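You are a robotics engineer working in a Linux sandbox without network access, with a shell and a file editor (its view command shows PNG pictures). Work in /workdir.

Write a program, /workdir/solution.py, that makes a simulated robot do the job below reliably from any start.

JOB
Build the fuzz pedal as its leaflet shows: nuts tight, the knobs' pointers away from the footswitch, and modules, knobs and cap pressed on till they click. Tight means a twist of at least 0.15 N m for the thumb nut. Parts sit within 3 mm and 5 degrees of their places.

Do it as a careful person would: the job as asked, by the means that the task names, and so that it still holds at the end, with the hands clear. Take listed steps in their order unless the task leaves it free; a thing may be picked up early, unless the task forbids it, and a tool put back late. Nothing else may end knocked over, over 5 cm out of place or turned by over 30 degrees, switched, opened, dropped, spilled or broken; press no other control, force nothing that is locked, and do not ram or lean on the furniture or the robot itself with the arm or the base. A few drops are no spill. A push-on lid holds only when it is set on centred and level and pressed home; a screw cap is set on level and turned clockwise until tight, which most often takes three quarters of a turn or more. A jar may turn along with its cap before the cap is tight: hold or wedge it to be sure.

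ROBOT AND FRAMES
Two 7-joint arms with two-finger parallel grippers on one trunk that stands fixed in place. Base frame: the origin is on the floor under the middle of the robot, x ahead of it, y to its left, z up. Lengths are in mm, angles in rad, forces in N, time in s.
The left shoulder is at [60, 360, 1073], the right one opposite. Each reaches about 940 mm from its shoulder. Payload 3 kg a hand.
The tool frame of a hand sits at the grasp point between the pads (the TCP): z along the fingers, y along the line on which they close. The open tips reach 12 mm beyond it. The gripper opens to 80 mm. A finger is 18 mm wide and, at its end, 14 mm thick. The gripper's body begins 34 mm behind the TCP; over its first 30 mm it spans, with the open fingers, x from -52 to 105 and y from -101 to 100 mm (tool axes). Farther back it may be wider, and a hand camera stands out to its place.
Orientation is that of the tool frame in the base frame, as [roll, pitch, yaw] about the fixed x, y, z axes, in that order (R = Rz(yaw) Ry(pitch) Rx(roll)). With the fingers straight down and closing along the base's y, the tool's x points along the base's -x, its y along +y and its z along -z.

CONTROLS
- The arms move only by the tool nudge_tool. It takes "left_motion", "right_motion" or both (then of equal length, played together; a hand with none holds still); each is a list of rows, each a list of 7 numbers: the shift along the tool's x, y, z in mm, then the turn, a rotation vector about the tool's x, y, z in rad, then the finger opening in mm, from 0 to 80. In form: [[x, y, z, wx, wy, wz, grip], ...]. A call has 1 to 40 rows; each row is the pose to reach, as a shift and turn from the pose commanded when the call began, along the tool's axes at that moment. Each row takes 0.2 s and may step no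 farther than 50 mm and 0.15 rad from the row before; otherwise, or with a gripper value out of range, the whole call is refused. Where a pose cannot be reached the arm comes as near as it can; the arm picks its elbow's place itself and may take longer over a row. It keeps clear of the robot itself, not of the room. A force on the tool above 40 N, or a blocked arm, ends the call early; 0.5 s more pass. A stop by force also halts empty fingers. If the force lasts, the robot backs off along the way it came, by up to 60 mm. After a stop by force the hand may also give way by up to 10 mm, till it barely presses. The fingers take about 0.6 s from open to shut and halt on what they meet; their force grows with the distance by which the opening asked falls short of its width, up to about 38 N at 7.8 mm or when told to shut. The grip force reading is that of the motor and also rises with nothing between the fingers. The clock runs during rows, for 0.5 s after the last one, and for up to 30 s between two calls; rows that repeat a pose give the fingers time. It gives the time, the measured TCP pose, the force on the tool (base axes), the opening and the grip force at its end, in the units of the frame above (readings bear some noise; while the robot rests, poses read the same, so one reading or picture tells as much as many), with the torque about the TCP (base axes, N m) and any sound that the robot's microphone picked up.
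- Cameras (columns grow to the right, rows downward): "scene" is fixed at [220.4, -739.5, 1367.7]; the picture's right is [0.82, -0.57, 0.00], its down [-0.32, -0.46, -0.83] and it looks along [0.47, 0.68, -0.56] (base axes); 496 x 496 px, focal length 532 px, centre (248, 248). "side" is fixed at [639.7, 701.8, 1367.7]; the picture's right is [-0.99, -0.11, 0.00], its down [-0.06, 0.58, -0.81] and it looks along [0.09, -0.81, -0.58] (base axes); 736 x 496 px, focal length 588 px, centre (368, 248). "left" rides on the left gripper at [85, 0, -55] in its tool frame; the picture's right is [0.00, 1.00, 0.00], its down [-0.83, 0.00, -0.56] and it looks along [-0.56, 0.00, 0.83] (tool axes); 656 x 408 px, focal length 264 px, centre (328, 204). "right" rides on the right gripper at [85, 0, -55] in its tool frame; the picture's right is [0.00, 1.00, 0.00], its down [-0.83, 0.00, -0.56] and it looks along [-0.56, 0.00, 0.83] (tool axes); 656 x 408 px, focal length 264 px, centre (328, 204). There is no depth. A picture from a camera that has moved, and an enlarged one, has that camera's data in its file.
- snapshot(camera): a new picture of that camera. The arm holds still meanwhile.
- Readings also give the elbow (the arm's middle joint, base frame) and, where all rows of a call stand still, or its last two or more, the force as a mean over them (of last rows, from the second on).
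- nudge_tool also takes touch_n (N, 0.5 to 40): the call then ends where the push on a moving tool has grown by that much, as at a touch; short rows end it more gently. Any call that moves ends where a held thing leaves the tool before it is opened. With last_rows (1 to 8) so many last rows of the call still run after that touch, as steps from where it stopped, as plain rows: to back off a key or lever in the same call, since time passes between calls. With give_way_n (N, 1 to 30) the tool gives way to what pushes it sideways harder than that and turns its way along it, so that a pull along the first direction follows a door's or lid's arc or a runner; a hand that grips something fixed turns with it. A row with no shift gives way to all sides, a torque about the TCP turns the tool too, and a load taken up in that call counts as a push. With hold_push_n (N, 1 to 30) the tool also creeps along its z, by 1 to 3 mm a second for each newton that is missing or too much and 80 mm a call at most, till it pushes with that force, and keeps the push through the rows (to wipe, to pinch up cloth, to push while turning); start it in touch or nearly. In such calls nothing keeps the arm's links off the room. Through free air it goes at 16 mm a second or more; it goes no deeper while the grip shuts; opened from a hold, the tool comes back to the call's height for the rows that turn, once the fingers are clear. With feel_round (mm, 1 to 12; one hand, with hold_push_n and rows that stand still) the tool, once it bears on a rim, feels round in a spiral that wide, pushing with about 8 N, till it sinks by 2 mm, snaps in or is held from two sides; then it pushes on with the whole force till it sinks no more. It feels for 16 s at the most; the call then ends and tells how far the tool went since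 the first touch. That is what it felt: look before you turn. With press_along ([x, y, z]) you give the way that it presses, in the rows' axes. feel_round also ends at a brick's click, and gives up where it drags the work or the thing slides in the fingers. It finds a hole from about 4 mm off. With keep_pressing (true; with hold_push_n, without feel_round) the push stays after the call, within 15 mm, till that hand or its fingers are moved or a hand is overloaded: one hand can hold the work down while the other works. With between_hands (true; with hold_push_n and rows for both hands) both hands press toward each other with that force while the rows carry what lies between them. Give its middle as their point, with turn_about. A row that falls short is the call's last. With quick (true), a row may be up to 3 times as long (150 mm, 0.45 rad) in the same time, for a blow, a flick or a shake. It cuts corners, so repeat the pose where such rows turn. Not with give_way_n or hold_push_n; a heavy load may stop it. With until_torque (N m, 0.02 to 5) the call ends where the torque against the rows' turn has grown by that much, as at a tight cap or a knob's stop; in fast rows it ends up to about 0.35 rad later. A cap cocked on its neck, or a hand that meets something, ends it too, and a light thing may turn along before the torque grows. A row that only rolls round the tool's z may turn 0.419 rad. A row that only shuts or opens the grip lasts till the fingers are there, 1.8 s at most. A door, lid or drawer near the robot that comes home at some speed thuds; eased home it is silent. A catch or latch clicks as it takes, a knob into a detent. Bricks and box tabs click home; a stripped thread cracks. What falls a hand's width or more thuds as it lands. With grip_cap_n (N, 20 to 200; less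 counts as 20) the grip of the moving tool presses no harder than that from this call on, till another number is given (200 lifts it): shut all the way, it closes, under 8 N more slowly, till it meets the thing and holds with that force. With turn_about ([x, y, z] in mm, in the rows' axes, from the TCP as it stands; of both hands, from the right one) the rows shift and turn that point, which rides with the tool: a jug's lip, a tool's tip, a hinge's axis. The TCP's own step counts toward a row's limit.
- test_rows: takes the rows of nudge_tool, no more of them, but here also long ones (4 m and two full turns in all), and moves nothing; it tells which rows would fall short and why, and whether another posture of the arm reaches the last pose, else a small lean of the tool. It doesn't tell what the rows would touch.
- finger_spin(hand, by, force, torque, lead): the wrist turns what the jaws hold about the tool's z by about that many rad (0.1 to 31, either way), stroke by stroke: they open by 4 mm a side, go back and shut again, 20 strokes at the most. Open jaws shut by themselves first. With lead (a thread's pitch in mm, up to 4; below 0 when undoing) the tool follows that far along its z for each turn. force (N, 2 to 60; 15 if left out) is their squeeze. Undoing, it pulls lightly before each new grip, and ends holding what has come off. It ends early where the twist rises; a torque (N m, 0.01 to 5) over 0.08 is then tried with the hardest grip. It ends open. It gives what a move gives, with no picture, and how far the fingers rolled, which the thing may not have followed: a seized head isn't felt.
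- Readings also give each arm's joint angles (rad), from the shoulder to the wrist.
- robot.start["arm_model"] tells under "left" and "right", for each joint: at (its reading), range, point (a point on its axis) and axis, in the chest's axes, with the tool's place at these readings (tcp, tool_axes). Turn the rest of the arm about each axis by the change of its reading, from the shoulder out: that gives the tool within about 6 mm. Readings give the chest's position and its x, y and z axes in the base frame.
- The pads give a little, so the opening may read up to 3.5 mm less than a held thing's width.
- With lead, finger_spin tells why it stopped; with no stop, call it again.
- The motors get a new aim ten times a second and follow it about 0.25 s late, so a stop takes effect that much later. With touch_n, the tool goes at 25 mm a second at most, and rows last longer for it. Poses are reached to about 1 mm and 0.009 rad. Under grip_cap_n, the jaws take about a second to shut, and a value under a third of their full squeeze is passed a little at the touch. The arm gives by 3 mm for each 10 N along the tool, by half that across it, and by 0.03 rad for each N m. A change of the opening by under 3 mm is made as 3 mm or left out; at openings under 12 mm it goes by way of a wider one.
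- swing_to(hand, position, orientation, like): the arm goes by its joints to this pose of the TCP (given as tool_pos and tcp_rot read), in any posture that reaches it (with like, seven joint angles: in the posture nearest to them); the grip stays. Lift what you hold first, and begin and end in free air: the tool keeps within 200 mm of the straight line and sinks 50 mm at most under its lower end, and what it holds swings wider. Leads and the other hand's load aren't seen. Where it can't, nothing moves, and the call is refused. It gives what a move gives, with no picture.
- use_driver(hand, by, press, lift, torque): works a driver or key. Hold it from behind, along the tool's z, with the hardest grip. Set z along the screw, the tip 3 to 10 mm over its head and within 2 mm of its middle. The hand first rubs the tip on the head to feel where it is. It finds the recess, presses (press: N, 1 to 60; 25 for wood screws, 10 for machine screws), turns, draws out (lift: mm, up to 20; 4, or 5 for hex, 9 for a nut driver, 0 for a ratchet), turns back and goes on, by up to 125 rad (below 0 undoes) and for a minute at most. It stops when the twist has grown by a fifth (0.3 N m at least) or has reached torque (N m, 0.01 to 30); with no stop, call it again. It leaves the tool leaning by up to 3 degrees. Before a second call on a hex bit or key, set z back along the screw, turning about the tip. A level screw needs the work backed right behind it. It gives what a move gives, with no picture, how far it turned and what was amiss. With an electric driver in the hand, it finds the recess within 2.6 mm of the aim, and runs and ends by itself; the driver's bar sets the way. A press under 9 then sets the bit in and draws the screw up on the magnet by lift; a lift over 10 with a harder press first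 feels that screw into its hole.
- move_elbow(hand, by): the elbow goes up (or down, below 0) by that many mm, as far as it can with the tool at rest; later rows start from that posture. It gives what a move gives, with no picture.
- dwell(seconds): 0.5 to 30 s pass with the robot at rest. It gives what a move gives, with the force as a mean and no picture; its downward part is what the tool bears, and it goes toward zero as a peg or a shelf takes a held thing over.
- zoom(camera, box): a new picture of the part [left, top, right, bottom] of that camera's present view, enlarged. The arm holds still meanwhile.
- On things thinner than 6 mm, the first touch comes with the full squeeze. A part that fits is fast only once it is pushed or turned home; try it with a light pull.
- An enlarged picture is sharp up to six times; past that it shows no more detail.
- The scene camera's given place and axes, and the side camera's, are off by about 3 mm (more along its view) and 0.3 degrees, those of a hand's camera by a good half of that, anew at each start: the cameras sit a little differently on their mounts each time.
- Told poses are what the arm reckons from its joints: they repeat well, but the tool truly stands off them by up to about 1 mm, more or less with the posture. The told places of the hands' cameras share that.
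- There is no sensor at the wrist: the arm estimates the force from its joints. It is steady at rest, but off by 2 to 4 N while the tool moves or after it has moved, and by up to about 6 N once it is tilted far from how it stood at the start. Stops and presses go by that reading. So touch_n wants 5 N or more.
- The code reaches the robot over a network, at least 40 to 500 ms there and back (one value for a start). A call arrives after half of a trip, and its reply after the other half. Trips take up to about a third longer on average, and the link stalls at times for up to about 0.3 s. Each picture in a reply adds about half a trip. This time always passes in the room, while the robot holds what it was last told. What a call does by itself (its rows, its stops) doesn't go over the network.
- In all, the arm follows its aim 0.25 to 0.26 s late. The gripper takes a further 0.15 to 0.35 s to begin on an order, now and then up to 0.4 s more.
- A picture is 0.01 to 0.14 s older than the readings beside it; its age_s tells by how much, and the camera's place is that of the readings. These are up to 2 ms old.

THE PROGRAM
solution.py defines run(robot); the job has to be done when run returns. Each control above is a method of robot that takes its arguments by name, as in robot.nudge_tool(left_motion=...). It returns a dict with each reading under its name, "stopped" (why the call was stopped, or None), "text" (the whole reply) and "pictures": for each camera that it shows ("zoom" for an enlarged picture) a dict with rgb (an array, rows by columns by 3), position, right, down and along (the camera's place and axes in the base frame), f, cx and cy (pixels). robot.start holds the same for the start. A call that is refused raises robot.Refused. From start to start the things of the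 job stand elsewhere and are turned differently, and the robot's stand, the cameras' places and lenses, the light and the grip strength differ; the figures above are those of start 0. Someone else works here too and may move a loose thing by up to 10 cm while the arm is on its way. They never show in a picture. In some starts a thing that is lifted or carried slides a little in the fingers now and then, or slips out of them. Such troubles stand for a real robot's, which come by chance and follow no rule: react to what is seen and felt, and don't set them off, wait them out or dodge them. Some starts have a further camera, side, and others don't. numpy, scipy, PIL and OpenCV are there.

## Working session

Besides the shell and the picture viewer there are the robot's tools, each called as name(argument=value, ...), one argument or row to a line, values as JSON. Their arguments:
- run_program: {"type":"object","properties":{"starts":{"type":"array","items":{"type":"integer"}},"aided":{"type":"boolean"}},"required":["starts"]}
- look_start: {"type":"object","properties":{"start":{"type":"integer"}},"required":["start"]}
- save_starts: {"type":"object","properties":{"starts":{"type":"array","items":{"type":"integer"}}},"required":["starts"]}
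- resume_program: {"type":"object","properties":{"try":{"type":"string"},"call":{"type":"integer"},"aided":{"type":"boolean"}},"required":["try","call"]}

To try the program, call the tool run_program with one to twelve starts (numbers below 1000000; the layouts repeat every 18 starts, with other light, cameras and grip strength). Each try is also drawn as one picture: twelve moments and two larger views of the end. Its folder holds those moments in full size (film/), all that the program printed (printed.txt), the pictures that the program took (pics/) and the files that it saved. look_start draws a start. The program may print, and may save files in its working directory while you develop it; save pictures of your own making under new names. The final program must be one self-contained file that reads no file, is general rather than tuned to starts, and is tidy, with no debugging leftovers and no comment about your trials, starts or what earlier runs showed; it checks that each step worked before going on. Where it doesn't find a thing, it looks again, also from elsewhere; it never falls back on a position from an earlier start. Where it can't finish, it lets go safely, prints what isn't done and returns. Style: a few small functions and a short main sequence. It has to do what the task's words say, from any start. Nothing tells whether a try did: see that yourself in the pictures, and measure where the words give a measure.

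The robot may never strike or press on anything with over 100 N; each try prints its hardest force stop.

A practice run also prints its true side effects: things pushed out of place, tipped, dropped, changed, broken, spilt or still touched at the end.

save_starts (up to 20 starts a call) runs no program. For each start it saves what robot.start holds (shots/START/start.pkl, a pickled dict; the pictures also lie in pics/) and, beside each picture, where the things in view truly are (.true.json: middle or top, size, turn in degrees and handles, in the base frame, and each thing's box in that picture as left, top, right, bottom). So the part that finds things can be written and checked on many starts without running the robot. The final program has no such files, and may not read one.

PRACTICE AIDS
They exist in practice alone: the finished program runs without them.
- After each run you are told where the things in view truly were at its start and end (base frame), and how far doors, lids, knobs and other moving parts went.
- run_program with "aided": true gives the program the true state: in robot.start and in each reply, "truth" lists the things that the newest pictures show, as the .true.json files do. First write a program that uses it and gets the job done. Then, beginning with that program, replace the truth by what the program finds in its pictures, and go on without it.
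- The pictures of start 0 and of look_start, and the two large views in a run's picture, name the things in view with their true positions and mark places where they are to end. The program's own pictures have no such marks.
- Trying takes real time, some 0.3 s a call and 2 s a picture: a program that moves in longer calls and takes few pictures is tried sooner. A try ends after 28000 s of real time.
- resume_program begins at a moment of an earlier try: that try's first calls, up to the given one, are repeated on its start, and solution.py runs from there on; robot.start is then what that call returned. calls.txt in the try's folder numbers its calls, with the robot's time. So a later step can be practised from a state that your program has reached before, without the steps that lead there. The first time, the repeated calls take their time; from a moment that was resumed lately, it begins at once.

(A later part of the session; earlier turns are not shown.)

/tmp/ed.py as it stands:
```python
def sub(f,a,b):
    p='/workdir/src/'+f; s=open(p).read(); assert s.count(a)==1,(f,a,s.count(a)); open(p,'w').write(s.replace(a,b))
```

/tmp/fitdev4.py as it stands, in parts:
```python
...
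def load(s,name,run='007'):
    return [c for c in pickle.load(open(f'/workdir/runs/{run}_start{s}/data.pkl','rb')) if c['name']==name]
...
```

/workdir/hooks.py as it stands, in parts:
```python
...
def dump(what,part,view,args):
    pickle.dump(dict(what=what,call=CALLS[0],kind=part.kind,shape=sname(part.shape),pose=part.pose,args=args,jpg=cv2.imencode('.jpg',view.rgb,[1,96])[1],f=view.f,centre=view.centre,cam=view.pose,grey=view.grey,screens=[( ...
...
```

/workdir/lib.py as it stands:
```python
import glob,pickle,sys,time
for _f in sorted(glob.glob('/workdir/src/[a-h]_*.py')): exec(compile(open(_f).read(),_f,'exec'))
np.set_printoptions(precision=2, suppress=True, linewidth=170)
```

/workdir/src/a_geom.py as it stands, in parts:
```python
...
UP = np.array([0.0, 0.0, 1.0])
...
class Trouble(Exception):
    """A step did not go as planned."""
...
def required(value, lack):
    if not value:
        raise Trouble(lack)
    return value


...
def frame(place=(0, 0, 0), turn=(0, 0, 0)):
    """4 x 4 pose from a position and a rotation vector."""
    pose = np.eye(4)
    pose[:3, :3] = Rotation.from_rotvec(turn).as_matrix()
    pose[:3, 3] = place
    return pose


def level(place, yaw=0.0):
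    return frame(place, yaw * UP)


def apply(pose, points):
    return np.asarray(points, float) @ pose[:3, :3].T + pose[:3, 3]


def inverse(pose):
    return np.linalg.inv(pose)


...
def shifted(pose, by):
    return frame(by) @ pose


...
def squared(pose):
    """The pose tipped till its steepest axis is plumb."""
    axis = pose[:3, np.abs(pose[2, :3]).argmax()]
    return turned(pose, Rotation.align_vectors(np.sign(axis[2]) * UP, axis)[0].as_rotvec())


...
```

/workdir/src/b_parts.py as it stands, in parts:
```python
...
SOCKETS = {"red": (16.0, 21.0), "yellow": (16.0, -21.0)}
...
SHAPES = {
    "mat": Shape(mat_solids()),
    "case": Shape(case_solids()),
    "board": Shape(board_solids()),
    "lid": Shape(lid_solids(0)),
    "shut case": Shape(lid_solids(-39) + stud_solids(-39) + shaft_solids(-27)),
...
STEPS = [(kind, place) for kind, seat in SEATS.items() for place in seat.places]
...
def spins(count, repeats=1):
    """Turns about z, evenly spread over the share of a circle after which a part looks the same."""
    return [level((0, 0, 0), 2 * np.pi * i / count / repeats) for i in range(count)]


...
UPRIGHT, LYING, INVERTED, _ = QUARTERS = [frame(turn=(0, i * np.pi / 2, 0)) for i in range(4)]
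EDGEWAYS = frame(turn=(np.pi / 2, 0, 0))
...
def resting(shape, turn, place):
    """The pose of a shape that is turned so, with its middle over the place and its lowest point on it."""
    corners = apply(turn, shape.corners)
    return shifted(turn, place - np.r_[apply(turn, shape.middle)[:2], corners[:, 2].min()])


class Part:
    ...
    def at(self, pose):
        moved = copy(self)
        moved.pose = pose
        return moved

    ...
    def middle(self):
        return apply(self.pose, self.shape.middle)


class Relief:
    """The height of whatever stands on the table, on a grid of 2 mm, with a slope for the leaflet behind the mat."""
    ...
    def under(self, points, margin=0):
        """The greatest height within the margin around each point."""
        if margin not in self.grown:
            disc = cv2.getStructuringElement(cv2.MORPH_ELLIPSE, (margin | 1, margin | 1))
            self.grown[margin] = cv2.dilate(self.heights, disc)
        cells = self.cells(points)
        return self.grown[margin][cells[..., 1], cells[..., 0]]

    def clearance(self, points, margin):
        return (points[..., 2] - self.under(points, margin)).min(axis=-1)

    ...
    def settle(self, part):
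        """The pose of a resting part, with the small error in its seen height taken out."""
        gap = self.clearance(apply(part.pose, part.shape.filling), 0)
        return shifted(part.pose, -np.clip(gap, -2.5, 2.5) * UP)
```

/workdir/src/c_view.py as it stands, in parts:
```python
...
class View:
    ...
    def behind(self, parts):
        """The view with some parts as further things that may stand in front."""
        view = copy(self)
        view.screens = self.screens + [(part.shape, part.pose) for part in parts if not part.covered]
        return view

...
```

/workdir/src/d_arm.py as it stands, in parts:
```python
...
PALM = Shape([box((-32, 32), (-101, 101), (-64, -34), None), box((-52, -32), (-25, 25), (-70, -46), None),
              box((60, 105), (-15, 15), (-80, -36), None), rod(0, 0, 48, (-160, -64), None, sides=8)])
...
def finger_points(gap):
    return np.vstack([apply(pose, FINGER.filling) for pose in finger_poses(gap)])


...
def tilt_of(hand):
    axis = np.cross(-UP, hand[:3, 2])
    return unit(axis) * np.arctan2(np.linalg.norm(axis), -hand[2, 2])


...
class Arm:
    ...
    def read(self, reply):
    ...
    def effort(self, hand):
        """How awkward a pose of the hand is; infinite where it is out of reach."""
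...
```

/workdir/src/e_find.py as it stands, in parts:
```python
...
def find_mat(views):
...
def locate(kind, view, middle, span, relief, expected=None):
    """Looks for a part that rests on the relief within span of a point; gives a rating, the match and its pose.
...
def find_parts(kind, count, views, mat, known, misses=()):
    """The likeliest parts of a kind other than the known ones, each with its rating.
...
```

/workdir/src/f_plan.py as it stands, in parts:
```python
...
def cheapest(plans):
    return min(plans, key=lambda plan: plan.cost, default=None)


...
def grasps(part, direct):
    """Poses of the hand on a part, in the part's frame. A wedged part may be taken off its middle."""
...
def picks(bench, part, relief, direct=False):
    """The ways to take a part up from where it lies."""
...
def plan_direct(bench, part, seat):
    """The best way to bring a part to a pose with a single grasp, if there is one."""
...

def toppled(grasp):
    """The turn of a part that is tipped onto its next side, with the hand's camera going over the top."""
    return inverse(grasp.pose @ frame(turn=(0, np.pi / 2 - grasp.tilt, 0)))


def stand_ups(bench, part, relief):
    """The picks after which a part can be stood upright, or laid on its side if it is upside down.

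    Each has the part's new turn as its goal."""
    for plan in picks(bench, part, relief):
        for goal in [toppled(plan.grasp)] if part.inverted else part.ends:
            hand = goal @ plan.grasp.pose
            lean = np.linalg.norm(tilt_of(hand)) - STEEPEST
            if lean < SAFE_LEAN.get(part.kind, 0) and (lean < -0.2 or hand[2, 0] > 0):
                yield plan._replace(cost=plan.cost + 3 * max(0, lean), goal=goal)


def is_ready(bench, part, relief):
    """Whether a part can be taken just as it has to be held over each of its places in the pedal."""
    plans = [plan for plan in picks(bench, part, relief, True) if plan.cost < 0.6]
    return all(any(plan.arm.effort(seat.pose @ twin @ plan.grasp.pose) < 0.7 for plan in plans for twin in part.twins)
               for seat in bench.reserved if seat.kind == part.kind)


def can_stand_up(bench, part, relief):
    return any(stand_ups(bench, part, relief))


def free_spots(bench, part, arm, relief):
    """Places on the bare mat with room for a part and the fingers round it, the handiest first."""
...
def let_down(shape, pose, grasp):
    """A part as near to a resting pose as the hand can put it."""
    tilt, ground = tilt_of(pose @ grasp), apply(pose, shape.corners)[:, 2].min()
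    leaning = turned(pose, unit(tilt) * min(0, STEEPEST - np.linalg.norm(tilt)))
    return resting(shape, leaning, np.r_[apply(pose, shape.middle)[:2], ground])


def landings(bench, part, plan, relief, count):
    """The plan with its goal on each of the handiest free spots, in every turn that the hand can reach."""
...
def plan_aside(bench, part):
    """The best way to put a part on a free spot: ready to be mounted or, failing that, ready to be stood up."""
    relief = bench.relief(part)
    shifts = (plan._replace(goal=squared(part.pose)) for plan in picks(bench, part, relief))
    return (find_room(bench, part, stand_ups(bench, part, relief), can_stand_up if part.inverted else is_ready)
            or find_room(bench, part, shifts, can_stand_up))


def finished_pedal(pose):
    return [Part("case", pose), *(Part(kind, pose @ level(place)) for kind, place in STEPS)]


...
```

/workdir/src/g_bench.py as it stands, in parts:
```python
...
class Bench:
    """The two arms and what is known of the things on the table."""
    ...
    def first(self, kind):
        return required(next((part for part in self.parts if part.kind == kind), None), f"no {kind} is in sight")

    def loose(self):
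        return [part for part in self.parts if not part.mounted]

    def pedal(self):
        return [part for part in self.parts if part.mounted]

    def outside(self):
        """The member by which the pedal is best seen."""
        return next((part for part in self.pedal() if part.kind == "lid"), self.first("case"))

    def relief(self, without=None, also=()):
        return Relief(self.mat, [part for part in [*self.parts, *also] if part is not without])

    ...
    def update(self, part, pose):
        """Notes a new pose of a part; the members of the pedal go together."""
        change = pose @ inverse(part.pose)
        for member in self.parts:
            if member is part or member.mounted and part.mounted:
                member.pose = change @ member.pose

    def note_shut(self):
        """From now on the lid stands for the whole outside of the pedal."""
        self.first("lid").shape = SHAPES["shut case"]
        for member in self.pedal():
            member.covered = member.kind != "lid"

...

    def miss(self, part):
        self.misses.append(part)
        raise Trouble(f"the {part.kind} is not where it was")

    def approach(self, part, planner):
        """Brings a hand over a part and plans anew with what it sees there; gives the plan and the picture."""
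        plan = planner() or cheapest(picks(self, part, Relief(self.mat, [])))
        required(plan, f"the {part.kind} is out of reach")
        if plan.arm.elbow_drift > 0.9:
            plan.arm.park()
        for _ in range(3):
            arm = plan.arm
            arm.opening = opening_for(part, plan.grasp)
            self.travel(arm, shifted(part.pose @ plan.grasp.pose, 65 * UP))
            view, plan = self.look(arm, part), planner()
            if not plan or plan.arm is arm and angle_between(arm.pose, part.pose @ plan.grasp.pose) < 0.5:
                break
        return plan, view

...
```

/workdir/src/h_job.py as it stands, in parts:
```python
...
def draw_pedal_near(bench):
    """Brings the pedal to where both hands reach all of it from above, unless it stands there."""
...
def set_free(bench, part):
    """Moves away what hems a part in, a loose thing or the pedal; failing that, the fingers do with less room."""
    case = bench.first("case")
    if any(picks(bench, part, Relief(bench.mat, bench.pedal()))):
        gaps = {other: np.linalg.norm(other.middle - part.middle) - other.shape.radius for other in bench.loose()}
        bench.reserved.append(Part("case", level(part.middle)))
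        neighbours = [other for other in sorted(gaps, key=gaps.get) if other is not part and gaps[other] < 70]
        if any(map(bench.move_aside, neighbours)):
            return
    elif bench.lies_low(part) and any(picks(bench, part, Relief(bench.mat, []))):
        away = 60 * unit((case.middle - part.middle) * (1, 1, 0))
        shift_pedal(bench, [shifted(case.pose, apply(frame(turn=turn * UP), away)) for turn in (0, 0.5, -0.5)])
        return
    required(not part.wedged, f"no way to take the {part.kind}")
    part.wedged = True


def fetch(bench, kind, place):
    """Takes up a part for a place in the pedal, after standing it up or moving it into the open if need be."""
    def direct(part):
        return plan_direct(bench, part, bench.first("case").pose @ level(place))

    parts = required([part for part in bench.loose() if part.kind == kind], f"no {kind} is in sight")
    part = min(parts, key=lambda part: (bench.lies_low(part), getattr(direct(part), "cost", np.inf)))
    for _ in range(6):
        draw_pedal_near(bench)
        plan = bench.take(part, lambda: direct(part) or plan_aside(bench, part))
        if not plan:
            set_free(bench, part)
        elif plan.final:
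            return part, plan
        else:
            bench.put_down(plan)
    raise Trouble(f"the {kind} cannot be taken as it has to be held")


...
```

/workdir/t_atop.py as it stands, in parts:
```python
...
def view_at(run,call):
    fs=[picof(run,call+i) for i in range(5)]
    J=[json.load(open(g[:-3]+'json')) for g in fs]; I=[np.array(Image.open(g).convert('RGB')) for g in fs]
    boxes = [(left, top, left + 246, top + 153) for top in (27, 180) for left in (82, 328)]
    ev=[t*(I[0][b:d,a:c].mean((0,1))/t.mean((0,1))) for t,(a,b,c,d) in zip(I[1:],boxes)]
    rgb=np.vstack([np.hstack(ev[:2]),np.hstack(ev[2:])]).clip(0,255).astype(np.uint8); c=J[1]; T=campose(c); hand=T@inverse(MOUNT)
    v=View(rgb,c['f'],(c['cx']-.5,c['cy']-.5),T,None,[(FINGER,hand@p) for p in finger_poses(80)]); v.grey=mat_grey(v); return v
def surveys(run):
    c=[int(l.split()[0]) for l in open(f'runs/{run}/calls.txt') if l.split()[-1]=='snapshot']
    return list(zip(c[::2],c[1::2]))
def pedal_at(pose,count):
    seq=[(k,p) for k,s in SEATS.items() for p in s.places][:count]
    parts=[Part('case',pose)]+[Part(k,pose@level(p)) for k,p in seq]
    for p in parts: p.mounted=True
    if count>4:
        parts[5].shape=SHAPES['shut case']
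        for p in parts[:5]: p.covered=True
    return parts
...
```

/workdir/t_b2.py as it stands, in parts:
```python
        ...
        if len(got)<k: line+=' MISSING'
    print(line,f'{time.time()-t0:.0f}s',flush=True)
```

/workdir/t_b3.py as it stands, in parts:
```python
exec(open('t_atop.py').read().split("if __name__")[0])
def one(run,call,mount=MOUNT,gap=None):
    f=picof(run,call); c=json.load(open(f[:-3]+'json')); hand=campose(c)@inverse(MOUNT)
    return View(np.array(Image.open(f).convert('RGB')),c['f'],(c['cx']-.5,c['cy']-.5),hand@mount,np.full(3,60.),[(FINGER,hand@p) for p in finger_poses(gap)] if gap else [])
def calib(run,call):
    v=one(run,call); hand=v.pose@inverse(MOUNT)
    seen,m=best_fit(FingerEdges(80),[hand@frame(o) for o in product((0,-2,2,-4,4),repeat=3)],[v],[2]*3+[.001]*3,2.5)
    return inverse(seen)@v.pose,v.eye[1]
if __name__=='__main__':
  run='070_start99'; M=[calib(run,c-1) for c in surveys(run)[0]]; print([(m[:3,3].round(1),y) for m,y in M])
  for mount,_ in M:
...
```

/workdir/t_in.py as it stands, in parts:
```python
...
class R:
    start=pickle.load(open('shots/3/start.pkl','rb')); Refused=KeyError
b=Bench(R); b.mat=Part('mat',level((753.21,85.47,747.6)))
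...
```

View /workdir/v/a.jpg

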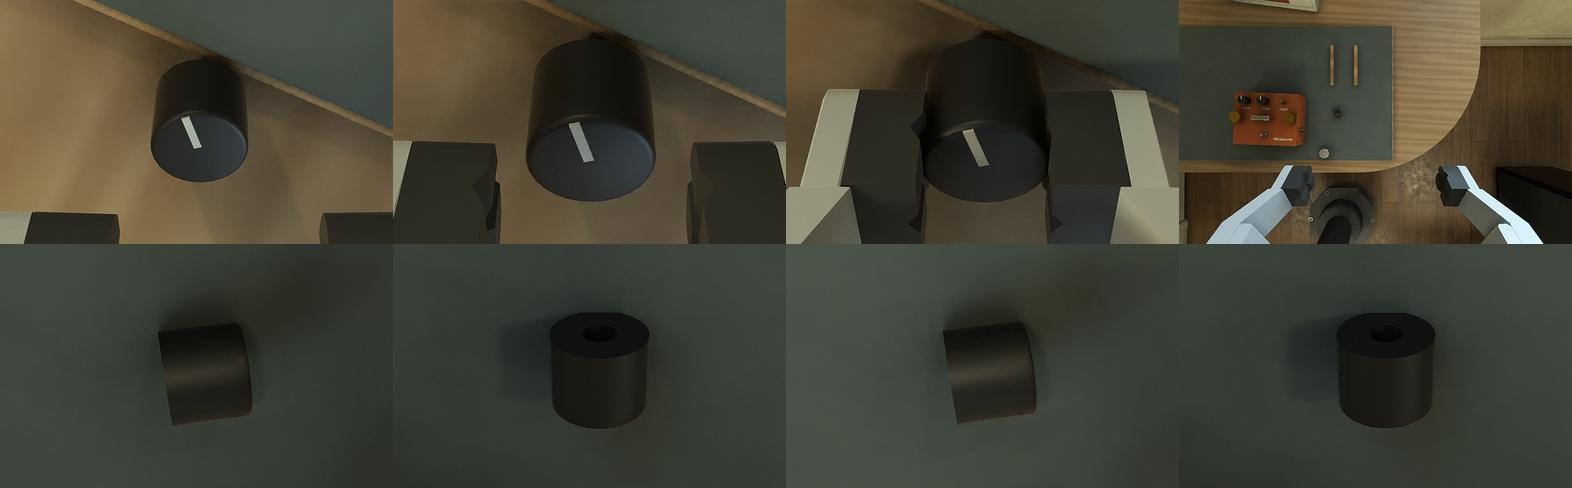

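```bash
cd /workdir && cat > t_b5.py <<'EOF'
exec(open('t_b3.py').read().split("if __name__=='__main__':\n  run")[0].replace('exec(open','exec(open',1))
class R: start=pickle.load(open('shots/3/start.pkl','rb')); Refused=KeyError
run='071_start134'; S=surveys(run); M=[calib(run,c-1) for c in S[0]]
b=Bench(R); b.mat=find_mat([view_at(run,c) for c in S[0]])
known=pedal_at(level((688.5,12.5,747.7),np.radians(-1.7)),9); b.reserved=finished_pedal(known[0].pose)
views=[view_at(run,c) for c in S[3]]
cap=find_parts('cap',1,views,b.mat,known)[0][1]; known.append(cap)
r,k=find_parts('knob',1,views,b.mat,known)[0]; b.parts=known+[k]; print(r,k.middle,k.pose[:3,2].round(2))
def plans():
    rel=b.relief(k); t0=time.time(); P=list(picks(b,k,rel)); SU=list(stand_ups(b,k,rel)); p=plan_aside(b,k)
    print('  picks',len(P),'standups',len(SU),'inverted',k.inverted,'plan',p and (round(p.cost,2),p.arm.name,p.goal[:3,3].round(),p.goal[:3,2].round(1)),f'{time.time()-t0:.0f}s')
plans()
for c in (530,532):
    v=one(run,c,M[1][0],25); v.grey=views[0].grey
    r,m,pose=locate('knob',v.behind(known),k.middle,12,b.relief(k),k.pose); k.pose=pose; print(c,round(r,2),round(m,2),k.middle.round(1),pose[:3,2].round(2)); plans()
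pickle.dump((k.pose,cap.pose,b.mat.pose),open('/tmp/b5.pkl','wb'))
EOF
python t_b5.py
```

```text
1.2633272661495891 [ 701.7  -144.8   755.23] [-0.95 -0.31 -0.01]
  picks 33 standups 1 inverted False plan (np.float64(2.56), 'right', array([ 707., -141.,  747.]), array([0., 0., 1.])) 1s
530 1.89 0.98 [ 703.4 -143.6  754.8] [-0.3   0.95  0.02]
  picks 54 standups 0 inverted False plan None 7s
532 2.17 0.94 [ 701.2 -143.9  755.7] [-0.3   0.95  0.03]
  picks 56 standups 0 inverted False plan None 7s
```

```bash
cd /workdir && cat > t_b6.py <<'EOF'
exec(open('lib.py').read())
class R: start=pickle.load(open('shots/3/start.pkl','rb')); Refused=KeyError
kp,cp,mp=pickle.load(open('/tmp/b5.pkl','rb'))
b=Bench(R); b.mat=Part('mat',mp); b.reserved=finished_pedal(level((688.5,12.5,747.7),np.radians(-1.7)))
known=[Part(p.kind,p.pose) for p in b.reserved[:10]]
for p in known: p.mounted=True
k=Part('knob',kp); b.parts=known+[Part('cap',cp),k]; b.active=b.arms[1]
rel=b.relief(k); print(squared(k.pose).round(2))
P=sorted((plan._replace(goal=squared(k.pose)) for plan in picks(b,k,rel)),key=lambda p:p.cost)
rel2=b.relief(k,also=b.reserved)
for p in P[:8]:
    L=list(islice(landings(b,k,p,rel2,200),0,330,11))
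    print(round(p.cost,2),p.arm.name,p.grasp.width,p.grasp.tilt,len(L),[(l.goal[:2,3].round().tolist(),round(np.degrees(np.arctan2(l.goal[1,2],l.goal[0,2]))),can_stand_up(b,k.at(l.goal),rel2)) for l in L[:6]])
EOF
python t_b6.py
```

```text
[[   0.96   -0.     -0.3   703.74]
 [   0.3     0.      0.96 -151.8 ]
 [  -0.     -1.      0.    755.51]
 [   0.      0.      0.      1.  ]]
0.13 right 18.8 0 0 []
0.28 right 18.8 0 0 []
0.3 right 18.8 0.15 0 []
0.35 right 18.8 -0.15 0 []
0.43 right 18.8 0 0 []
0.45 right 18.8 0.15 0 []
0.45 right 18.8 0.15 0 []
0.5 right 18.8 -0.15 0 []
```

```bash
cd /workdir && cat >> t_b6.py <<'EOF'
p=P[0]; spots=free_spots(b,k,p.arm,rel2); print(len(spots),spots[:3].round())
for spin in spins(12)[:4]:
    g=resting(k.shape,spin@p.goal,spots[0]); h=let_down(k.shape,g,p.grasp.pose)@p.grasp.pose
    print(p.arm.effort(h),np.abs(rel2.under(apply(g,k.shape.filling),6)-spots[0][2]).max(),rel2.clearance(apply(h,finger_points(24.8)),2),rel2.clearance(apply(h,PALM.filling),6),h[:3,3].round(1),h[:3,2].round(2))
print(p.grasp.pose.round(2),(rel.settle(k)@p.grasp.pose).round(2))
EOF
python t_b6.py | tail -14
```

```text
648 [[ 707. -141.  747.]
 [ 692. -141.  747.]
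 [ 707. -156.  747.]]
inf 3.5768181305684266e-06 -7.444516341405915 -12.807347767321744 [ 710.9 -140.   763. ] [-0.48 -0.15 -0.87]
0.7417818654046552 3.5768181305684266e-06 -7.444516341405915 -42.40311835223122 [ 709.9 -138.2  763. ] [-0.34 -0.37 -0.87]
0.547362440402423 3.5768181305684266e-06 -7.444516341405915 -66.2189078259155 [ 708.  -137.2  763. ] [-0.11 -0.49 -0.87]
0.5996317718817943 3.5768181305684266e-06 -7.444516341405915 -60.718907825915494 [ 706.  -137.3  763. ] [ 0.15 -0.48 -0.87]
[[-0.   -0.87 -0.5   4.  ]
 [ 0.   -0.5   0.87 -6.93]
 [-1.    0.    0.    8.25]
 [ 0.    0.    0.    1.  ]] [[   0.3    -0.95   -0.01  701.31]
 [  -0.95   -0.3     0.03 -144.14]
 [  -0.03    0.     -1.    764.32]
 [   0.      0.      0.      1.  ]]
```

```bash
cd /workdir && python - <<'EOF'
exec(open('/tmp/ed.py').read())
sub('f_plan.py','''def toppled(grasp):
    """The turn of a part that is tipped onto its next side, with the hand's camera going over the top."""
    return inverse(grasp.pose @ frame(turn=(0, np.pi / 2 - grasp.tilt, 0)))
''','''def untilted(grasp):
    return grasp.pose @ frame(turn=(0, -grasp.tilt, 0))


def levelled(part, grasp):
    """The turn of a part that stays on the side it lies on, with the jaws level."""
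    return squared(part.pose @ untilted(grasp)) @ inverse(untilted(grasp))


def toppled(grasp):
    """The turn of a part that is tipped onto its next side, with the hand's camera going over the top."""
    return inverse(untilted(grasp) @ LYING)
''')
sub('f_plan.py','goal=squared(part.pose))','goal=levelled(part, plan.grasp))')
EOF
cat t_rest.py; cat >> t_b6.py <<'EOF'
p=plan_aside(b,k); print(p.cost,p.goal.round(2))
EOF
python t_b6.py | tail -4
```

```text
exec(open('/workdir/fitdev.py').read()); exec(open('/workdir/src/e_find.py').read())
BR=Shape([box(x,(y-4,y+4),(0,8),'orange') for x,y in (((74,130),205),((0,130),232),((0,130),248),((74,130),275))])
LR=Shape([box(x,(y-4,y+4),(0,8),'orange') for x,y in (((23,123),-215),((23,123),-275))])
ims=[]
for n in range(18):
    views=stitched(n); m,ps=pickle.load(open(f'v/found{n}.pkl','rb')); line=f'L{n} {m[:3,3].round(1)} {np.degrees(yaw_of(m)):.1f} true {[t["centre"] for t in truth(n) if t["kind"]=="mat"]}'
    for S,side in((BR,1),(LR,-1)):
        v=[v for v in views if v.eye[1]*side>0][0]; v.screens=[(SHAPES[k],p) for k,p in ps if k in('lid','board')]
        p=Part('mat',m); p.shape=S
        s=Search(S,v,p.middle,16); r,pose=s.rate(m); pose,match=fit(S,pose,[v],[4,4,.05,.001,.001,.01],3)
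        line+=f' | {(apply(pose,S.middle)-p.middle).round(1)} r {r:.2f} m {match:.2f}'
        if side<0 and n<12: ims.append(draw(v.window(p.middle,90,0.6),[(S,pose)],1))
    print(line)
sheet('v/a.png',ims,4)
0.1265314137454081 [[  -0.58   -0.34    0.74  700.98]
 [  -0.64   -0.37   -0.67 -135.52]
 [   0.5    -0.87   -0.    756.11]
 [   0.      0.      0.      1.  ]]
```

```bash
cd /workdir && cat > t_mc.py <<'EOF'
exec(open('lib.py').read())
class R: start=pickle.load(open('shots/3/start.pkl','rb')); Refused=KeyError
TRACE=[]
class Sim(Bench):
    def take(s,part,planner):
        plan=planner() or cheapest(picks(s,part,Relief(s.mat,[]))); required(plan,'out of reach')
        plan=planner(); s.last=part; TRACE.append('-' if not plan else 'D' if plan.final else 'a' if part is s.target else 'o')
        if plan: s.active=plan.arm
        return plan
    def put_down(s,plan): s.last.pose,s.last.wedged=plan.goal,False
def slide_pedal(b,goal):
    case,member=b.first('case'),b.outside(); goal=goal@inverse(case.pose)@member.pose
    required(plan_direct(b,member,goal),'no hold of pedal'); b.update(member,goal); TRACE.append('P')
def rests(kind,rng):
    roll=level((0,0,0),rng.uniform(0,7))
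    o={'knob':[UPRIGHT,INVERTED,LYING@roll,LYING@roll],'cap':[UPRIGHT,INVERTED,frame(turn=(0,np.radians(85),0))@roll],'nut':[UPRIGHT,INVERTED,LYING@roll],
       'red':[LYING,UPRIGHT,EDGEWAYS],'battery':[UPRIGHT,UPRIGHT,INVERTED,EDGEWAYS,inverse(EDGEWAYS),LYING],'lid':[UPRIGHT],'board':[UPRIGHT]}[kind]
    i=rng.integers(len(o)); return i,level((0,0,0),rng.uniform(0,7))@o[i]
def case_(seed,kinds):
    rng=np.random.default_rng(seed); kind=kinds[seed%len(kinds)]; my=rng.choice([-114,-64,-14,36,86])
    b=Sim(R); b.mat=Part('mat',level((753,my,747.7))); step=rng.choice([i for i,s in enumerate(STEPS) if s[0]==kind])
    b.parts=finished_pedal(level((rng.choice([690,675]),rng.choice([0,12,-12]),747.7),rng.normal(0,.04)))[:step+1]
    for p in b.parts: p.mounted=True
    if step>4: b.note_shut()
    rel=b.relief(); i,turn=rests(kind,rng); S=SHAPES[kind]
    while True:
        near=rng.random()<.5; xy=[rng.uniform(590,790 if near else 900),rng.uniform(-130,130) if near else my+rng.uniform(-390,390)]
        pose=resting(S,turn,np.r_[xy,0]); h=rel.under(apply(pose,S.filling),1)
        if np.ptp(h)<1 and h.max()<750: break
    b.target=Part(kind,shifted(pose,h.max()*UP)); b.parts.append(b.target); b.home=frame()
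    return b,kind,step,i,xy
if __name__=='__main__':
  kinds=sys.argv[3:]; n=0; T0=time.time()
  for seed in range(int(sys.argv[1]),int(sys.argv[2])):
    b,kind,step,i,xy=case_(seed,kinds); TRACE.clear(); t0=time.time(); z=b.target.pose[:3,2].round(1); rel=apply(inverse(b.first('case').pose),b.target.middle).round()
    try: fetch(b,*STEPS[step]); res='ok'
    except Trouble as e: res=f'FAIL {e}'
    n+=1; print(seed,kind,i,np.round(xy),'rel',rel[:2],z,''.join(TRACE),res,f'{time.time()-t0:.0f}s',flush=True)
EOF
export OMP_NUM_THREADS=1; (timeout 500 python t_mc.py 0 2000 knob knob cap nut red battery > o1.txt 2>&1 & timeout 500 python t_mc.py 2004 4000 knob knob cap nut red battery > o2.txt 2>&1; wait); cat o1.txt o2.txt | awk '{k=$2" "$3; n[k]++; if(/FAIL/)f[k]++} END{for(k in n)print k,n[k],f[k]+0}' | sort | tr '\n' ';'; echo; grep -h "FAIL\|Error" o1.txt o2.txt | sort -k2,3 | head -70
```

```text
battery 0 6 0;battery 1 6 0;battery 2 6 2;battery 3 10 1;battery 4 12 1;battery 5 4 0;cap 0 18 0;cap 1 12 1;cap 2 16 0;knob 0 25 2;knob 1 26 0;knob 2 21 0;knob 3 20 0;nut 0 12 2;nut 1 14 0;nut 2 20 2;red 0 9 0;red 1 16 0;red 2 21 0;
101 battery 2 [ 859. -170.] rel [ 181. -162.] [-0.  0. -1.]  FAIL out of reach 0s
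2027 battery 2 [682. 131.] rel [-12. 130.] [-0.  0. -1.] -PP-PP-PP-PP-PP-P FAIL the battery cannot be taken as it has to be held 98s
2111 battery 3 [857. 129.] rel [190. 102.] [-0.1  1.   0. ]  FAIL out of reach 0s
41 battery 4 [892. 370.] rel [217. 382.] [0.3 0.9 0. ]  FAIL out of reach 0s
2078 cap 1 [880.  46.] rel [190.  43.] [ 0.  0. -1.]  FAIL out of reach 0s
109 knob 0 [895.   2.] rel [205.  14.] [0. 0. 1.]  FAIL out of reach 0s
78 knob 0 [ 854. -160.] rel [ 166. -146.] [0. 0. 1.]  FAIL out of reach 0s
2139 nut 0 [897. -44.] rel [205. -55.] [0. 0. 1.]  FAIL out of reach 0s
57 nut 0 [888. -75.] rel [ 207. -100.] [0. 0. 1.]  FAIL out of reach 0s
2091 nut 2 [868. 180.] rel [203. 157.] [-0.  1.  0.]  FAIL out of reach 0s
69 nut 2 [ 726. -497.] rel [  -4. -512.] [ 0.8 -0.5  0. ]  FAIL out of reach 0s
```

```bash
cd /workdir && cat > t_mc2.py <<'EOF'
exec(open('t_mc.py').read().split("if __name__")[0])
for seed in map(int,sys.argv[1:]):
    b,kind,step,i,xy=case_(seed,'knob knob cap nut red battery'.split()); k=b.target; empty=Relief(b.mat,[]); rel=b.relief(k)
    G=list(grasps(k,False)); E=[min(a.effort(k.pose@g.pose) for a in b.arms) for g in G]
    print(seed,kind,'mat rel',(k.middle-b.mat.pose[:3,3]).round(),'x',k.pose[:3,0].round(1),'grasps',len(G),'reachable',sum(e<1.2 for e in E),'min',round(min(E),2),'picks empty',len(list(picks(b,k,empty))),'picks',len(list(picks(b,k,rel))),'su',len(list(stand_ups(b,k,rel))),len(list(stand_ups(b,k,empty))))
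    k.wedged=True; print('   wedged picks',len(list(picks(b,k,rel))))
EOF
python t_mc2.py 78 101 2111 41 2091 69 2027 57 2078; grep -h " ok " o1.txt o2.txt | awk '{print $2,$3,$(NF-2)}' | sort | uniq -c | awk '{printf "%s %s%s:%s; ",$1,$2,$3,$4}'
```

```text
78 knob mat rel [ 101. -196.    8.] x [-0.7 -0.7  0. ] grasps 648 reachable 142 min 0.3 picks empty 0 picks 0 su 0 0
   wedged picks 56
101 battery mat rel [ 106. -106.    9.] x [ 0.5 -0.9 -0. ] grasps 108 reachable 3 min 0.36 picks empty 0 picks 0 su 0 0
   wedged picks 0
2111 battery mat rel [104.  43.  13.] x [-1.  -0.1  0. ] grasps 18 reachable 0 min inf picks empty 0 picks 0 su 0 0
   wedged picks 0
41 battery mat rel [139. 334.  13.] x [ 0.9 -0.3  0. ] grasps 18 reachable 0 min inf picks empty 0 picks 0 su 0 0
   wedged picks 0
2091 nut mat rel [115. 294.  13.] x [-0.3 -0.   1. ] grasps 288 reachable 24 min 0.38 picks empty 0 picks 0 su 0 0
   wedged picks 36
69 nut mat rel [ -27. -383.    4.] x [-0.5 -0.8 -0.4] grasps 360 reachable 224 min 0.09 picks empty 0 picks 0 su 0 0
   wedged picks 50
2027 battery mat rel [-71.  95.   9.] x [ 1. -0. -0.] grasps 108 reachable 99 min 0.0 picks empty 38 picks 0 su 0 0
   wedged picks 48
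57 nut mat rel [135.  39.   7.] x [0.5 0.9 0. ] grasps 432 reachable 0 min inf picks empty 0 picks 0 su 0 0
   wedged picks 1
2078 cap mat rel [127.  10.   7.] x [-0.7 -0.7 -0. ] grasps 432 reachable 0 min inf picks empty 0 picks 0 su 0 0
   wedged picks 2
4 battery0:D; 2 battery0:aD; 3 battery1:D; 3 battery1:aD; 1 battery2:-a-aaD; 3 battery2:-aaD; 2 battery3:-PaPaD; 3 battery3:aD; 4 battery3:aaD; 2 battery4:-PaPaD; 4 battery4:aD; 5 battery4:aaD; 2 battery5:-PaPD; 2 battery5:aD; 1 cap0:-PPD; 2 cap0:-PaPD; 9 cap0:D; 6 cap0:aD; 9 cap1:aaD; 2 cap1:aaaD; 1 cap2:-PaPD; 1 cap2:-PaPaD; 6 cap2:aD; 8 cap2:aaD; 1 knob0:-PPaD; 1 knob0:-PaPD; 16 knob0:D; 5 knob0:aD; 23 knob1:aaD; 3 knob1:aaaD; 1 knob2:-PaPD; 2 knob2:-PaPaD; 9 knob2:aD; 9 knob2:aaD; 2 knob3:-PaPD; 1 knob3:-PaPaD; 7 knob3:aD; 10 knob3:aaD; 5 nut0:D; 5 nut0:aD; 2 nut1:-PaPaD; 11 nut1:aaD; 1 nut1:aaaD; 2 nut2:-PaPD; 2 nut2:-PaPaD; 8 nut2:aD; 6 nut2:aaD; 2 red0:-PaPD; 1 red0:-PaPaD; 3 red0:aD; 3 red0:aaD; 1 red1:-PPD; 1 red1:-PPaD; 10 red1:D; 4 red1:aD; 2 red2:-PaPD; 16 red2:aD; 3 red2:aaD; 
```

```bash
cd /workdir && python - <<'EOF'
exec(open('/tmp/ed.py').read())
sub('g_bench.py','''        required(plan, f"the {part.kind} is out of reach")
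        if plan.arm.elbow_drift > 0.9:
''','''        if not plan:
            return None, None
        if plan.arm.elbow_drift > 0.9:
''')
sub('g_bench.py','''    def miss(self, part):
        self.misses.append(part)
        raise Trouble(f"the {part.kind} is not where it was")
''','''    def miss(self, part, lack="is not where it was"):
        """Gives up on a part, which may have been something else that looked like it."""
        self.misses.append(part)
        raise Trouble(f"the {part.kind} {lack}")
''')
sub('h_job.py','''    required(not part.wedged, f"no way to take the {part.kind}")
''','''    if part.wedged:
        bench.miss(part, "cannot be reached")
''')
s=open('t_mc.py').read()
s=s.replace("plan=planner() or cheapest(picks(s,part,Relief(s.mat,[]))); required(plan,'out of reach')\n        ","")
s=s.replace("[UPRIGHT,UPRIGHT,INVERTED,EDGEWAYS,inverse(EDGEWAYS),LYING]","[UPRIGHT,UPRIGHT,EDGEWAYS,LYING]")
s=s.replace("b.home=frame()","""b.home=frame()
    for other in rng.permutation([k for k,_ in STEPS[step+1:] if k!=kind])[:2]:
        for _ in range(50):
            O=SHAPES[other]; a=rng.uniform(0,7); p=resting(O,rests('red' if other=='yellow' else other,rng)[1] if other in SOCKETS else level((0,0,0),rng.uniform(0,7)),np.r_[xy+(O.radius+S.radius+rng.uniform(-8,40))*np.array([np.cos(a),np.sin(a)]),0]); h=b.relief().under(apply(p,O.filling),3)
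            if np.ptp(h)<1 and h.max()<750 and 595<p[0,3]<860: b.parts.append(Part(str(other),shifted(p,h.max()*UP))); break""")
s=s.replace("790 if near else 900","790 if near else 865")
open('t_mc.py','w').write(s)
EOF
export OMP_NUM_THREADS=1; (timeout 560 python t_mc.py 0 2000 knob battery cap nut red lid board > o1.txt 2>&1 & timeout 560 python t_mc.py 2002 4000 knob battery cap nut red lid board > o2.txt 2>&1; wait); cat o1.txt o2.txt | awk '{k=$2" "$3; n[k]++; if(/FAIL/)f[k]++} END{for(k in n)print k,n[k],f[k]+0}' | sort | tr '\n' ';'; echo; grep -h "FAIL\|Error" o1.txt o2.txt | sort -k2,3 | head -70
```

```text
battery 0 36 1;battery 1 34 2;battery 2 39 2;battery 3 32 1;board 0 139 0;cap 0 52 0;cap 1 47 0;cap 2 40 0;knob 0 35 0;knob 1 45 0;knob 2 33 0;knob 3 28 0;lid 0 139 0;nut 0 50 0;nut 1 36 6;nut 2 53 3;red 0 43 1;red 1 52 1;red 2 44 2;
22 battery 0 [664. 108.] rel [-31.  94.] [0. 0. 1.] -- FAIL the battery cannot be reached 2s
211 battery 1 [846. -64.] rel [158. -57.] [0. 0. 1.] -o-- FAIL the battery cannot be reached 2s
2367 battery 1 [863. 155.] rel [170. 147.] [0. 0. 1.] -o-o-o-o-o-o FAIL the battery cannot be taken as it has to be held 6s
2052 battery 2 [ 640. -115.] rel [ -46. -117.] [ 0.1 -1.   0. ] -- FAIL the battery cannot be reached 2s
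2486 battery 2 [784.  42.] rel [92. 35.] [-0.7  0.7  0. ] -PoP-PP-PP-PP-PP-P FAIL the battery cannot be taken as it has to be held 3s
2325 battery 3 [842.  68.] rel [167.  68.] [-0.3 -1.   0. ] -- FAIL the battery cannot be reached 0s
101 nut 1 [751.  47.] rel [77. 33.] [ 0.  0. -1.] -PaooPaaaaa FAIL the nut cannot be taken as it has to be held 21s
2194 nut 1 [594.   2.] rel [-81.  13.] [-0. -0. -1.] -- FAIL the nut cannot be reached 4s
2306 nut 1 [774.  66.] rel [78. 73.] [-0.  0. -1.] -o-- FAIL the nut cannot be reached 3s
24 nut 1 [614. 125.] rel [-66. 110.] [-0. -0. -1.] aaaaaa FAIL the nut cannot be taken as it has to be held 11s
311 nut 1 [ 613. -310.] rel [ -78. -322.] [ 0. -0. -1.] aaaaaa FAIL the nut cannot be taken as it has to be held 11s
52 nut 1 [593. -67.] rel [-97. -79.] [ 0.  0. -1.] aaaaaa FAIL the nut cannot be taken as it has to be held 21s
248 nut 2 [749. -53.] rel [ 76. -39.] [-0.7  0.7  0. ] -PP-- FAIL the nut cannot be reached 2s
290 nut 2 [627.  96.] rel [-70.  91.] [-0.9 -0.5  0. ] -PP-PP-PP-PP-PP-P FAIL the nut cannot be taken as it has to be held 10s
66 nut 2 [808. 109.] rel [115. 123.] [ 0.9 -0.3  0. ] -PP-PP-PP-PP-PP-P FAIL the nut cannot be taken as it has to be held 5s
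284 red 0 [771. -31.] rel [ 97. -41.] [-0.8  0.6  0. ] -o-o-o-o-o-o FAIL the red cannot be taken as it has to be held 2s
2300 red 1 [605.  75.] rel [-73.  84.] [0. 0. 1.] -o-- FAIL the red cannot be reached 3s
179 red 2 [654.  98.] rel [-24.  98.] [-0.9 -0.4  0. ] -o-- FAIL the red cannot be reached 2s
305 red 2 [847. -51.] rel [170. -46.] [ 0.5 -0.9  0. ] -o-- FAIL the red cannot be reached 2s
```

```bash
cd /workdir && cat > t_mc2.py <<'EOF'
exec(open('t_mc.py').read().split("if __name__")[0])
_t=Sim.take
def take(s,part,planner):
    p=_t(s,part,planner); rel=s.relief(part)
    print('  ',TRACE[-1],part.kind,part.middle.round(),part.pose[:3,2].round(1),'W'*part.wedged,'picks',len(list(picks(s,part,rel))),'ped',len(list(picks(s,part,Relief(s.mat,s.pedal())))),'empty',len(list(picks(s,part,Relief(s.mat,[])))),'su',len(list(stand_ups(s,part,rel))),p and (p.arm.name,round(p.cost,2),p.grasp.tilt,p.goal[:3,3].round(),p.goal[:3,2].round(1)))
    if len(TRACE)>5: raise Trouble('enough')
    return p
Sim.take=take
for seed in map(int,sys.argv[1:]):
    b,kind,step,i,xy=case_(seed,'knob battery cap nut red lid board'.split()); TRACE.clear()
    print(seed,kind,'mat',b.mat.pose[1,3],'case',b.first('case').pose[:2,3],[(p.kind,p.middle[:2].round()) for p in b.loose()])
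    try: fetch(b,*STEPS[step])
    except Trouble as e: print('  ',e)
EOF
python t_mc2.py 311 52 290 66 22 2194 179 2052 284 2>&1 | sed 's/np.float64//g; s/array//g'
```

```text
311 nut mat -64.0 case [690.  12.] [('nut', ([ 613., -310.])), ('knob', ([ 601., -341.])), ('knob', ([ 649., -274.]))]
   a nut [ 613. -310.  754.] [ 0. -0. -1.]  picks 71 ped 172 empty 172 su 6 ('right', (1.98), -0.42, ([ 615., -298.,  760.]), ([ 0.5, -0.9,  0. ]))
   a nut [ 618. -304.  760.] [ 0.5 -0.9  0. ]  picks 62 ped 68 empty 68 su 2 ('right', (0.4), 0, ([ 615., -298.,  760.]), ([ 0.5, -0.9,  0. ]))
   a nut [ 618. -304.  760.] [ 0.5 -0.9  0. ]  picks 62 ped 68 empty 68 su 2 ('right', (0.4), 0, ([ 615., -298.,  760.]), ([ 0.5, -0.9,  0. ]))
   a nut [ 618. -304.  760.] [ 0.5 -0.9  0. ]  picks 62 ped 68 empty 68 su 2 ('right', (0.4), 0, ([ 615., -298.,  760.]), ([ 0.5, -0.9,  0. ]))
   a nut [ 618. -304.  760.] [ 0.5 -0.9  0. ]  picks 62 ped 68 empty 68 su 2 ('right', (0.4), 0, ([ 615., -298.,  760.]), ([ 0.5, -0.9,  0. ]))
   a nut [ 618. -304.  760.] [ 0.5 -0.9  0. ]  picks 62 ped 68 empty 68 su 2 ('right', (0.4), 0, ([ 615., -298.,  760.]), ([ 0.5, -0.9,  0. ]))
   enough
52 nut mat 86.0 case [690.  12.] [('nut', ([593., -67.])), ('knob', ([601., -37.])), ('knob', ([608., -96.]))]
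   a nut [593. -67. 754.] [ 0.  0. -1.]  picks 6 ped 114 empty 359 su 2 ('right', (2.28), -0.42, ([ 609., -142.,  760.]), ([-0.9,  0.5,  0. ]))
   a nut [ 603. -139.  760.] [-0.9  0.5  0. ]  picks 50 ped 98 empty 116 su 4 ('right', (0.68), 0, ([ 609., -142.,  760.]), ([-0.9,  0.5,  0. ]))
   a nut [ 603. -139.  760.] [-0.9  0.5  0. ]  picks 50 ped 98 empty 116 su 4 ('right', (0.68), 0, ([ 609., -142.,  760.]), ([-0.9,  0.5,  0. ]))
   a nut [ 603. -139.  760.] [-0.9  0.5  0. ]  picks 50 ped 98 empty 116 su 4 ('right', (0.68), 0, ([ 609., -142.,  760.]), ([-0.9,  0.5,  0. ]))
   a nut [ 603. -139.  760.] [-0.9  0.5  0. ]  picks 50 ped 98 empty 116 su 4 ('right', (0.68), 0, ([ 609., -142.,  760.]), ([-0.9,  0.5,  0. ]))
   a nut [ 603. -139.  760.] [-0.9  0.5  0. ]  picks 50 ped 98 empty 116 su 4 ('right', (0.68), 0, ([ 609., -142.,  760.]), ([-0.9,  0.5,  0. ]))
   enough
290 nut mat -64.0 case [690.   0.] [('nut', ([627.,  96.])), ('knob', ([667., 117.])), ('knob', ([666.,  93.]))]
   - nut [627.  96. 760.] [-0.9 -0.5  0. ]  picks 0 ped 0 empty 120 su 0 None
   - nut [627.  96. 760.] [-0.9 -0.5  0. ]  picks 0 ped 0 empty 120 su 0 None
   - nut [627.  96. 760.] [-0.9 -0.5  0. ]  picks 0 ped 0 empty 120 su 0 None
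   enough
66 nut mat 86.0 case [690. -12.] [('nut', ([808., 109.])), ('knob', ([807., 135.])), ('knob', ([858., 148.]))]
   - nut [808. 109. 760.] [ 0.9 -0.3  0. ]  picks 0 ped 0 empty 34 su 0 None
   - nut [808. 109. 760.] [ 0.9 -0.3  0. ]  picks 0 ped 0 empty 34 su 0 None
   - nut [808. 109. 760.] [ 0.9 -0.3  0. ]  picks 0 ped 0 empty 34 su 0 None
   enough
22 battery mat 36.0 case [690.  12.] [('battery', ([664., 108.])), ('nut', ([611.,  77.])), ('cap', ([622., 116.]))]
   - battery [664. 108. 756.] [0. 0. 1.]  picks 0 ped 4 empty 152 su 0 None
   - battery [664. 108. 756.] [0. 0. 1.] W picks 0 ped 20 empty 456 su 0 None
   the battery cannot be reached
2194 nut mat -114.0 case [675. -12.] [('nut', ([594.,   2.])), ('knob', ([600.,  36.])), ('cap', ([598., -36.]))]
   - nut [594.   2. 754.] [-0. -0. -1.]  picks 0 ped 28 empty 361 su 0 None
   - nut [594.   2. 754.] [-0. -0. -1.] W picks 0 ped 214 empty 1387 su 0 None
   the nut cannot be reached
179 red mat 86.0 case [675.   0.] [('red', ([654.,  98.])), ('knob', ([625., 136.])), ('yellow', ([677., 100.]))]
   - red [654.  98. 756.] [-0.9 -0.4  0. ]  picks 0 ped 30 empty 176 su 0 None
   o knob [625. 136. 756.] [0. 0. 1.]  picks 407 ped 407 empty 731 su 407 ('left', (0.15), 0, ([618., 206., 748.]), ([0., 0., 1.]))
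   - red [654.  98. 756.] [-0.9 -0.4  0. ]  picks 0 ped 30 empty 176 su 0 None
   - red [654.  98. 756.] [-0.9 -0.4  0. ] W picks 0 ped 108 empty 521 su 0 None
   the red cannot be reached
2052 battery mat -64.0 case [690.   0.] [('battery', ([ 640., -115.])), ('knob', ([ 679., -111.])), ('yellow', ([678., -87.]))]
   - battery [ 640. -115.  761.] [ 0.1 -1.   0. ]  picks 0 ped 8 empty 13 su 0 None
   - battery [ 640. -115.  761.] [ 0.1 -1.   0. ] W picks 0 ped 23 empty 39 su 0 None
   the battery cannot be reached
284 red mat -64.0 case [675.  12.] [('red', ([771., -31.])), ('lid', ([ 798., -170.])), ('yellow', ([785., -12.]))]
   - red [771. -31. 754.] [-0.8  0.6  0. ]  picks 0 ped 4 empty 78 su 0 None
   o lid [ 798. -170.  758.] [0. 0. 1.]  picks 31 ped 31 empty 31 su 31 ('right', (0.15), 0, ([ 738., -184.,  748.]), ([0., 0., 1.]))
   - red [771. -31. 754.] [-0.8  0.6  0. ]  picks 0 ped 4 empty 78 su 0 None
   o lid [ 738. -184.  758.] [0. 0. 1.]  picks 44 ped 44 empty 44 su 44 ('right', (0.1), 0, ([ 738., -184.,  748.]), ([0., 0., 1.]))
   - red [771. -31. 754.] [-0.8  0.6  0. ]  picks 0 ped 4 empty 78 su 0 None
   o lid [ 738. -184.  758.] [0. 0. 1.]  picks 44 ped 44 empty 44 su 44 ('right', (0.1), 0, ([ 738., -184.,  748.]), ([0., 0., 1.]))
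   enough
```

```bash
cd /workdir && cat > t_mc3.py <<'EOF'
exec(open('t_mc.py').read().split("if __name__")[0])
for seed in (311,52,24):
    b,kind,step,i,xy=case_(seed,'knob battery cap nut red lid board'.split()); k=b.target; draw_pedal_near(b)
    p=plan_aside(b,k); k.pose=p.goal; b.active=p.arm; rel=b.relief(k); rel2=b.relief(k,also=b.reserved)
    for p in sorted(stand_ups(b,k,rel),key=lambda p:p.cost):
        g=resting(k.shape,p.goal,np.array([0,0,0.])); h=let_down(k.shape,g,p.grasp.pose)@p.grasp.pose
        L=list(islice(landings(b,k,p,rel2,200),0,330,11))
        print(seed,p.arm.name,round(p.cost,2),p.grasp.tilt,p.grasp.pose[:3,3].round(1),'tilt',np.linalg.norm(tilt_of(h)).round(2),'low',apply(h,finger_points(30))[:,2].min().round(1),apply(h,PALM.filling)[:,2].min().round(1),'landings',len(L),sum(is_ready(b,k.at(l.goal),rel2) for l in L))
EOF
python t_mc3.py
```

```text
311 right 2.23 -0.42 [-4.6 -7.9 10.1] tilt 0.85 low -0.4 5.7 landings 0 0
311 right 2.38 -0.42 [-5.  -8.7 10.5] tilt 0.85 low 0.2 6.3 landings 0 0
52 right 2.23 -0.42 [ 4.6 -7.9 10.1] tilt 0.85 low -0.4 5.7 landings 0 0
52 left 2.28 -0.42 [ 4.6 -7.9 10.1] tilt 0.85 low -0.4 5.7 landings 0 0
52 right 2.38 -0.42 [ 5.  -8.7 10.5] tilt 0.85 low 0.2 6.3 landings 0 0
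52 left 2.43 -0.42 [ 5.  -8.7 10.5] tilt 0.85 low 0.2 6.3 landings 0 0
24 left 2.21 -0.42 [ 4.6 -7.9 10.1] tilt 0.85 low -0.4 5.7 landings 0 0
24 right 2.28 -0.42 [ 4.6 -7.9 10.1] tilt 0.85 low -0.4 5.7 landings 0 0
```

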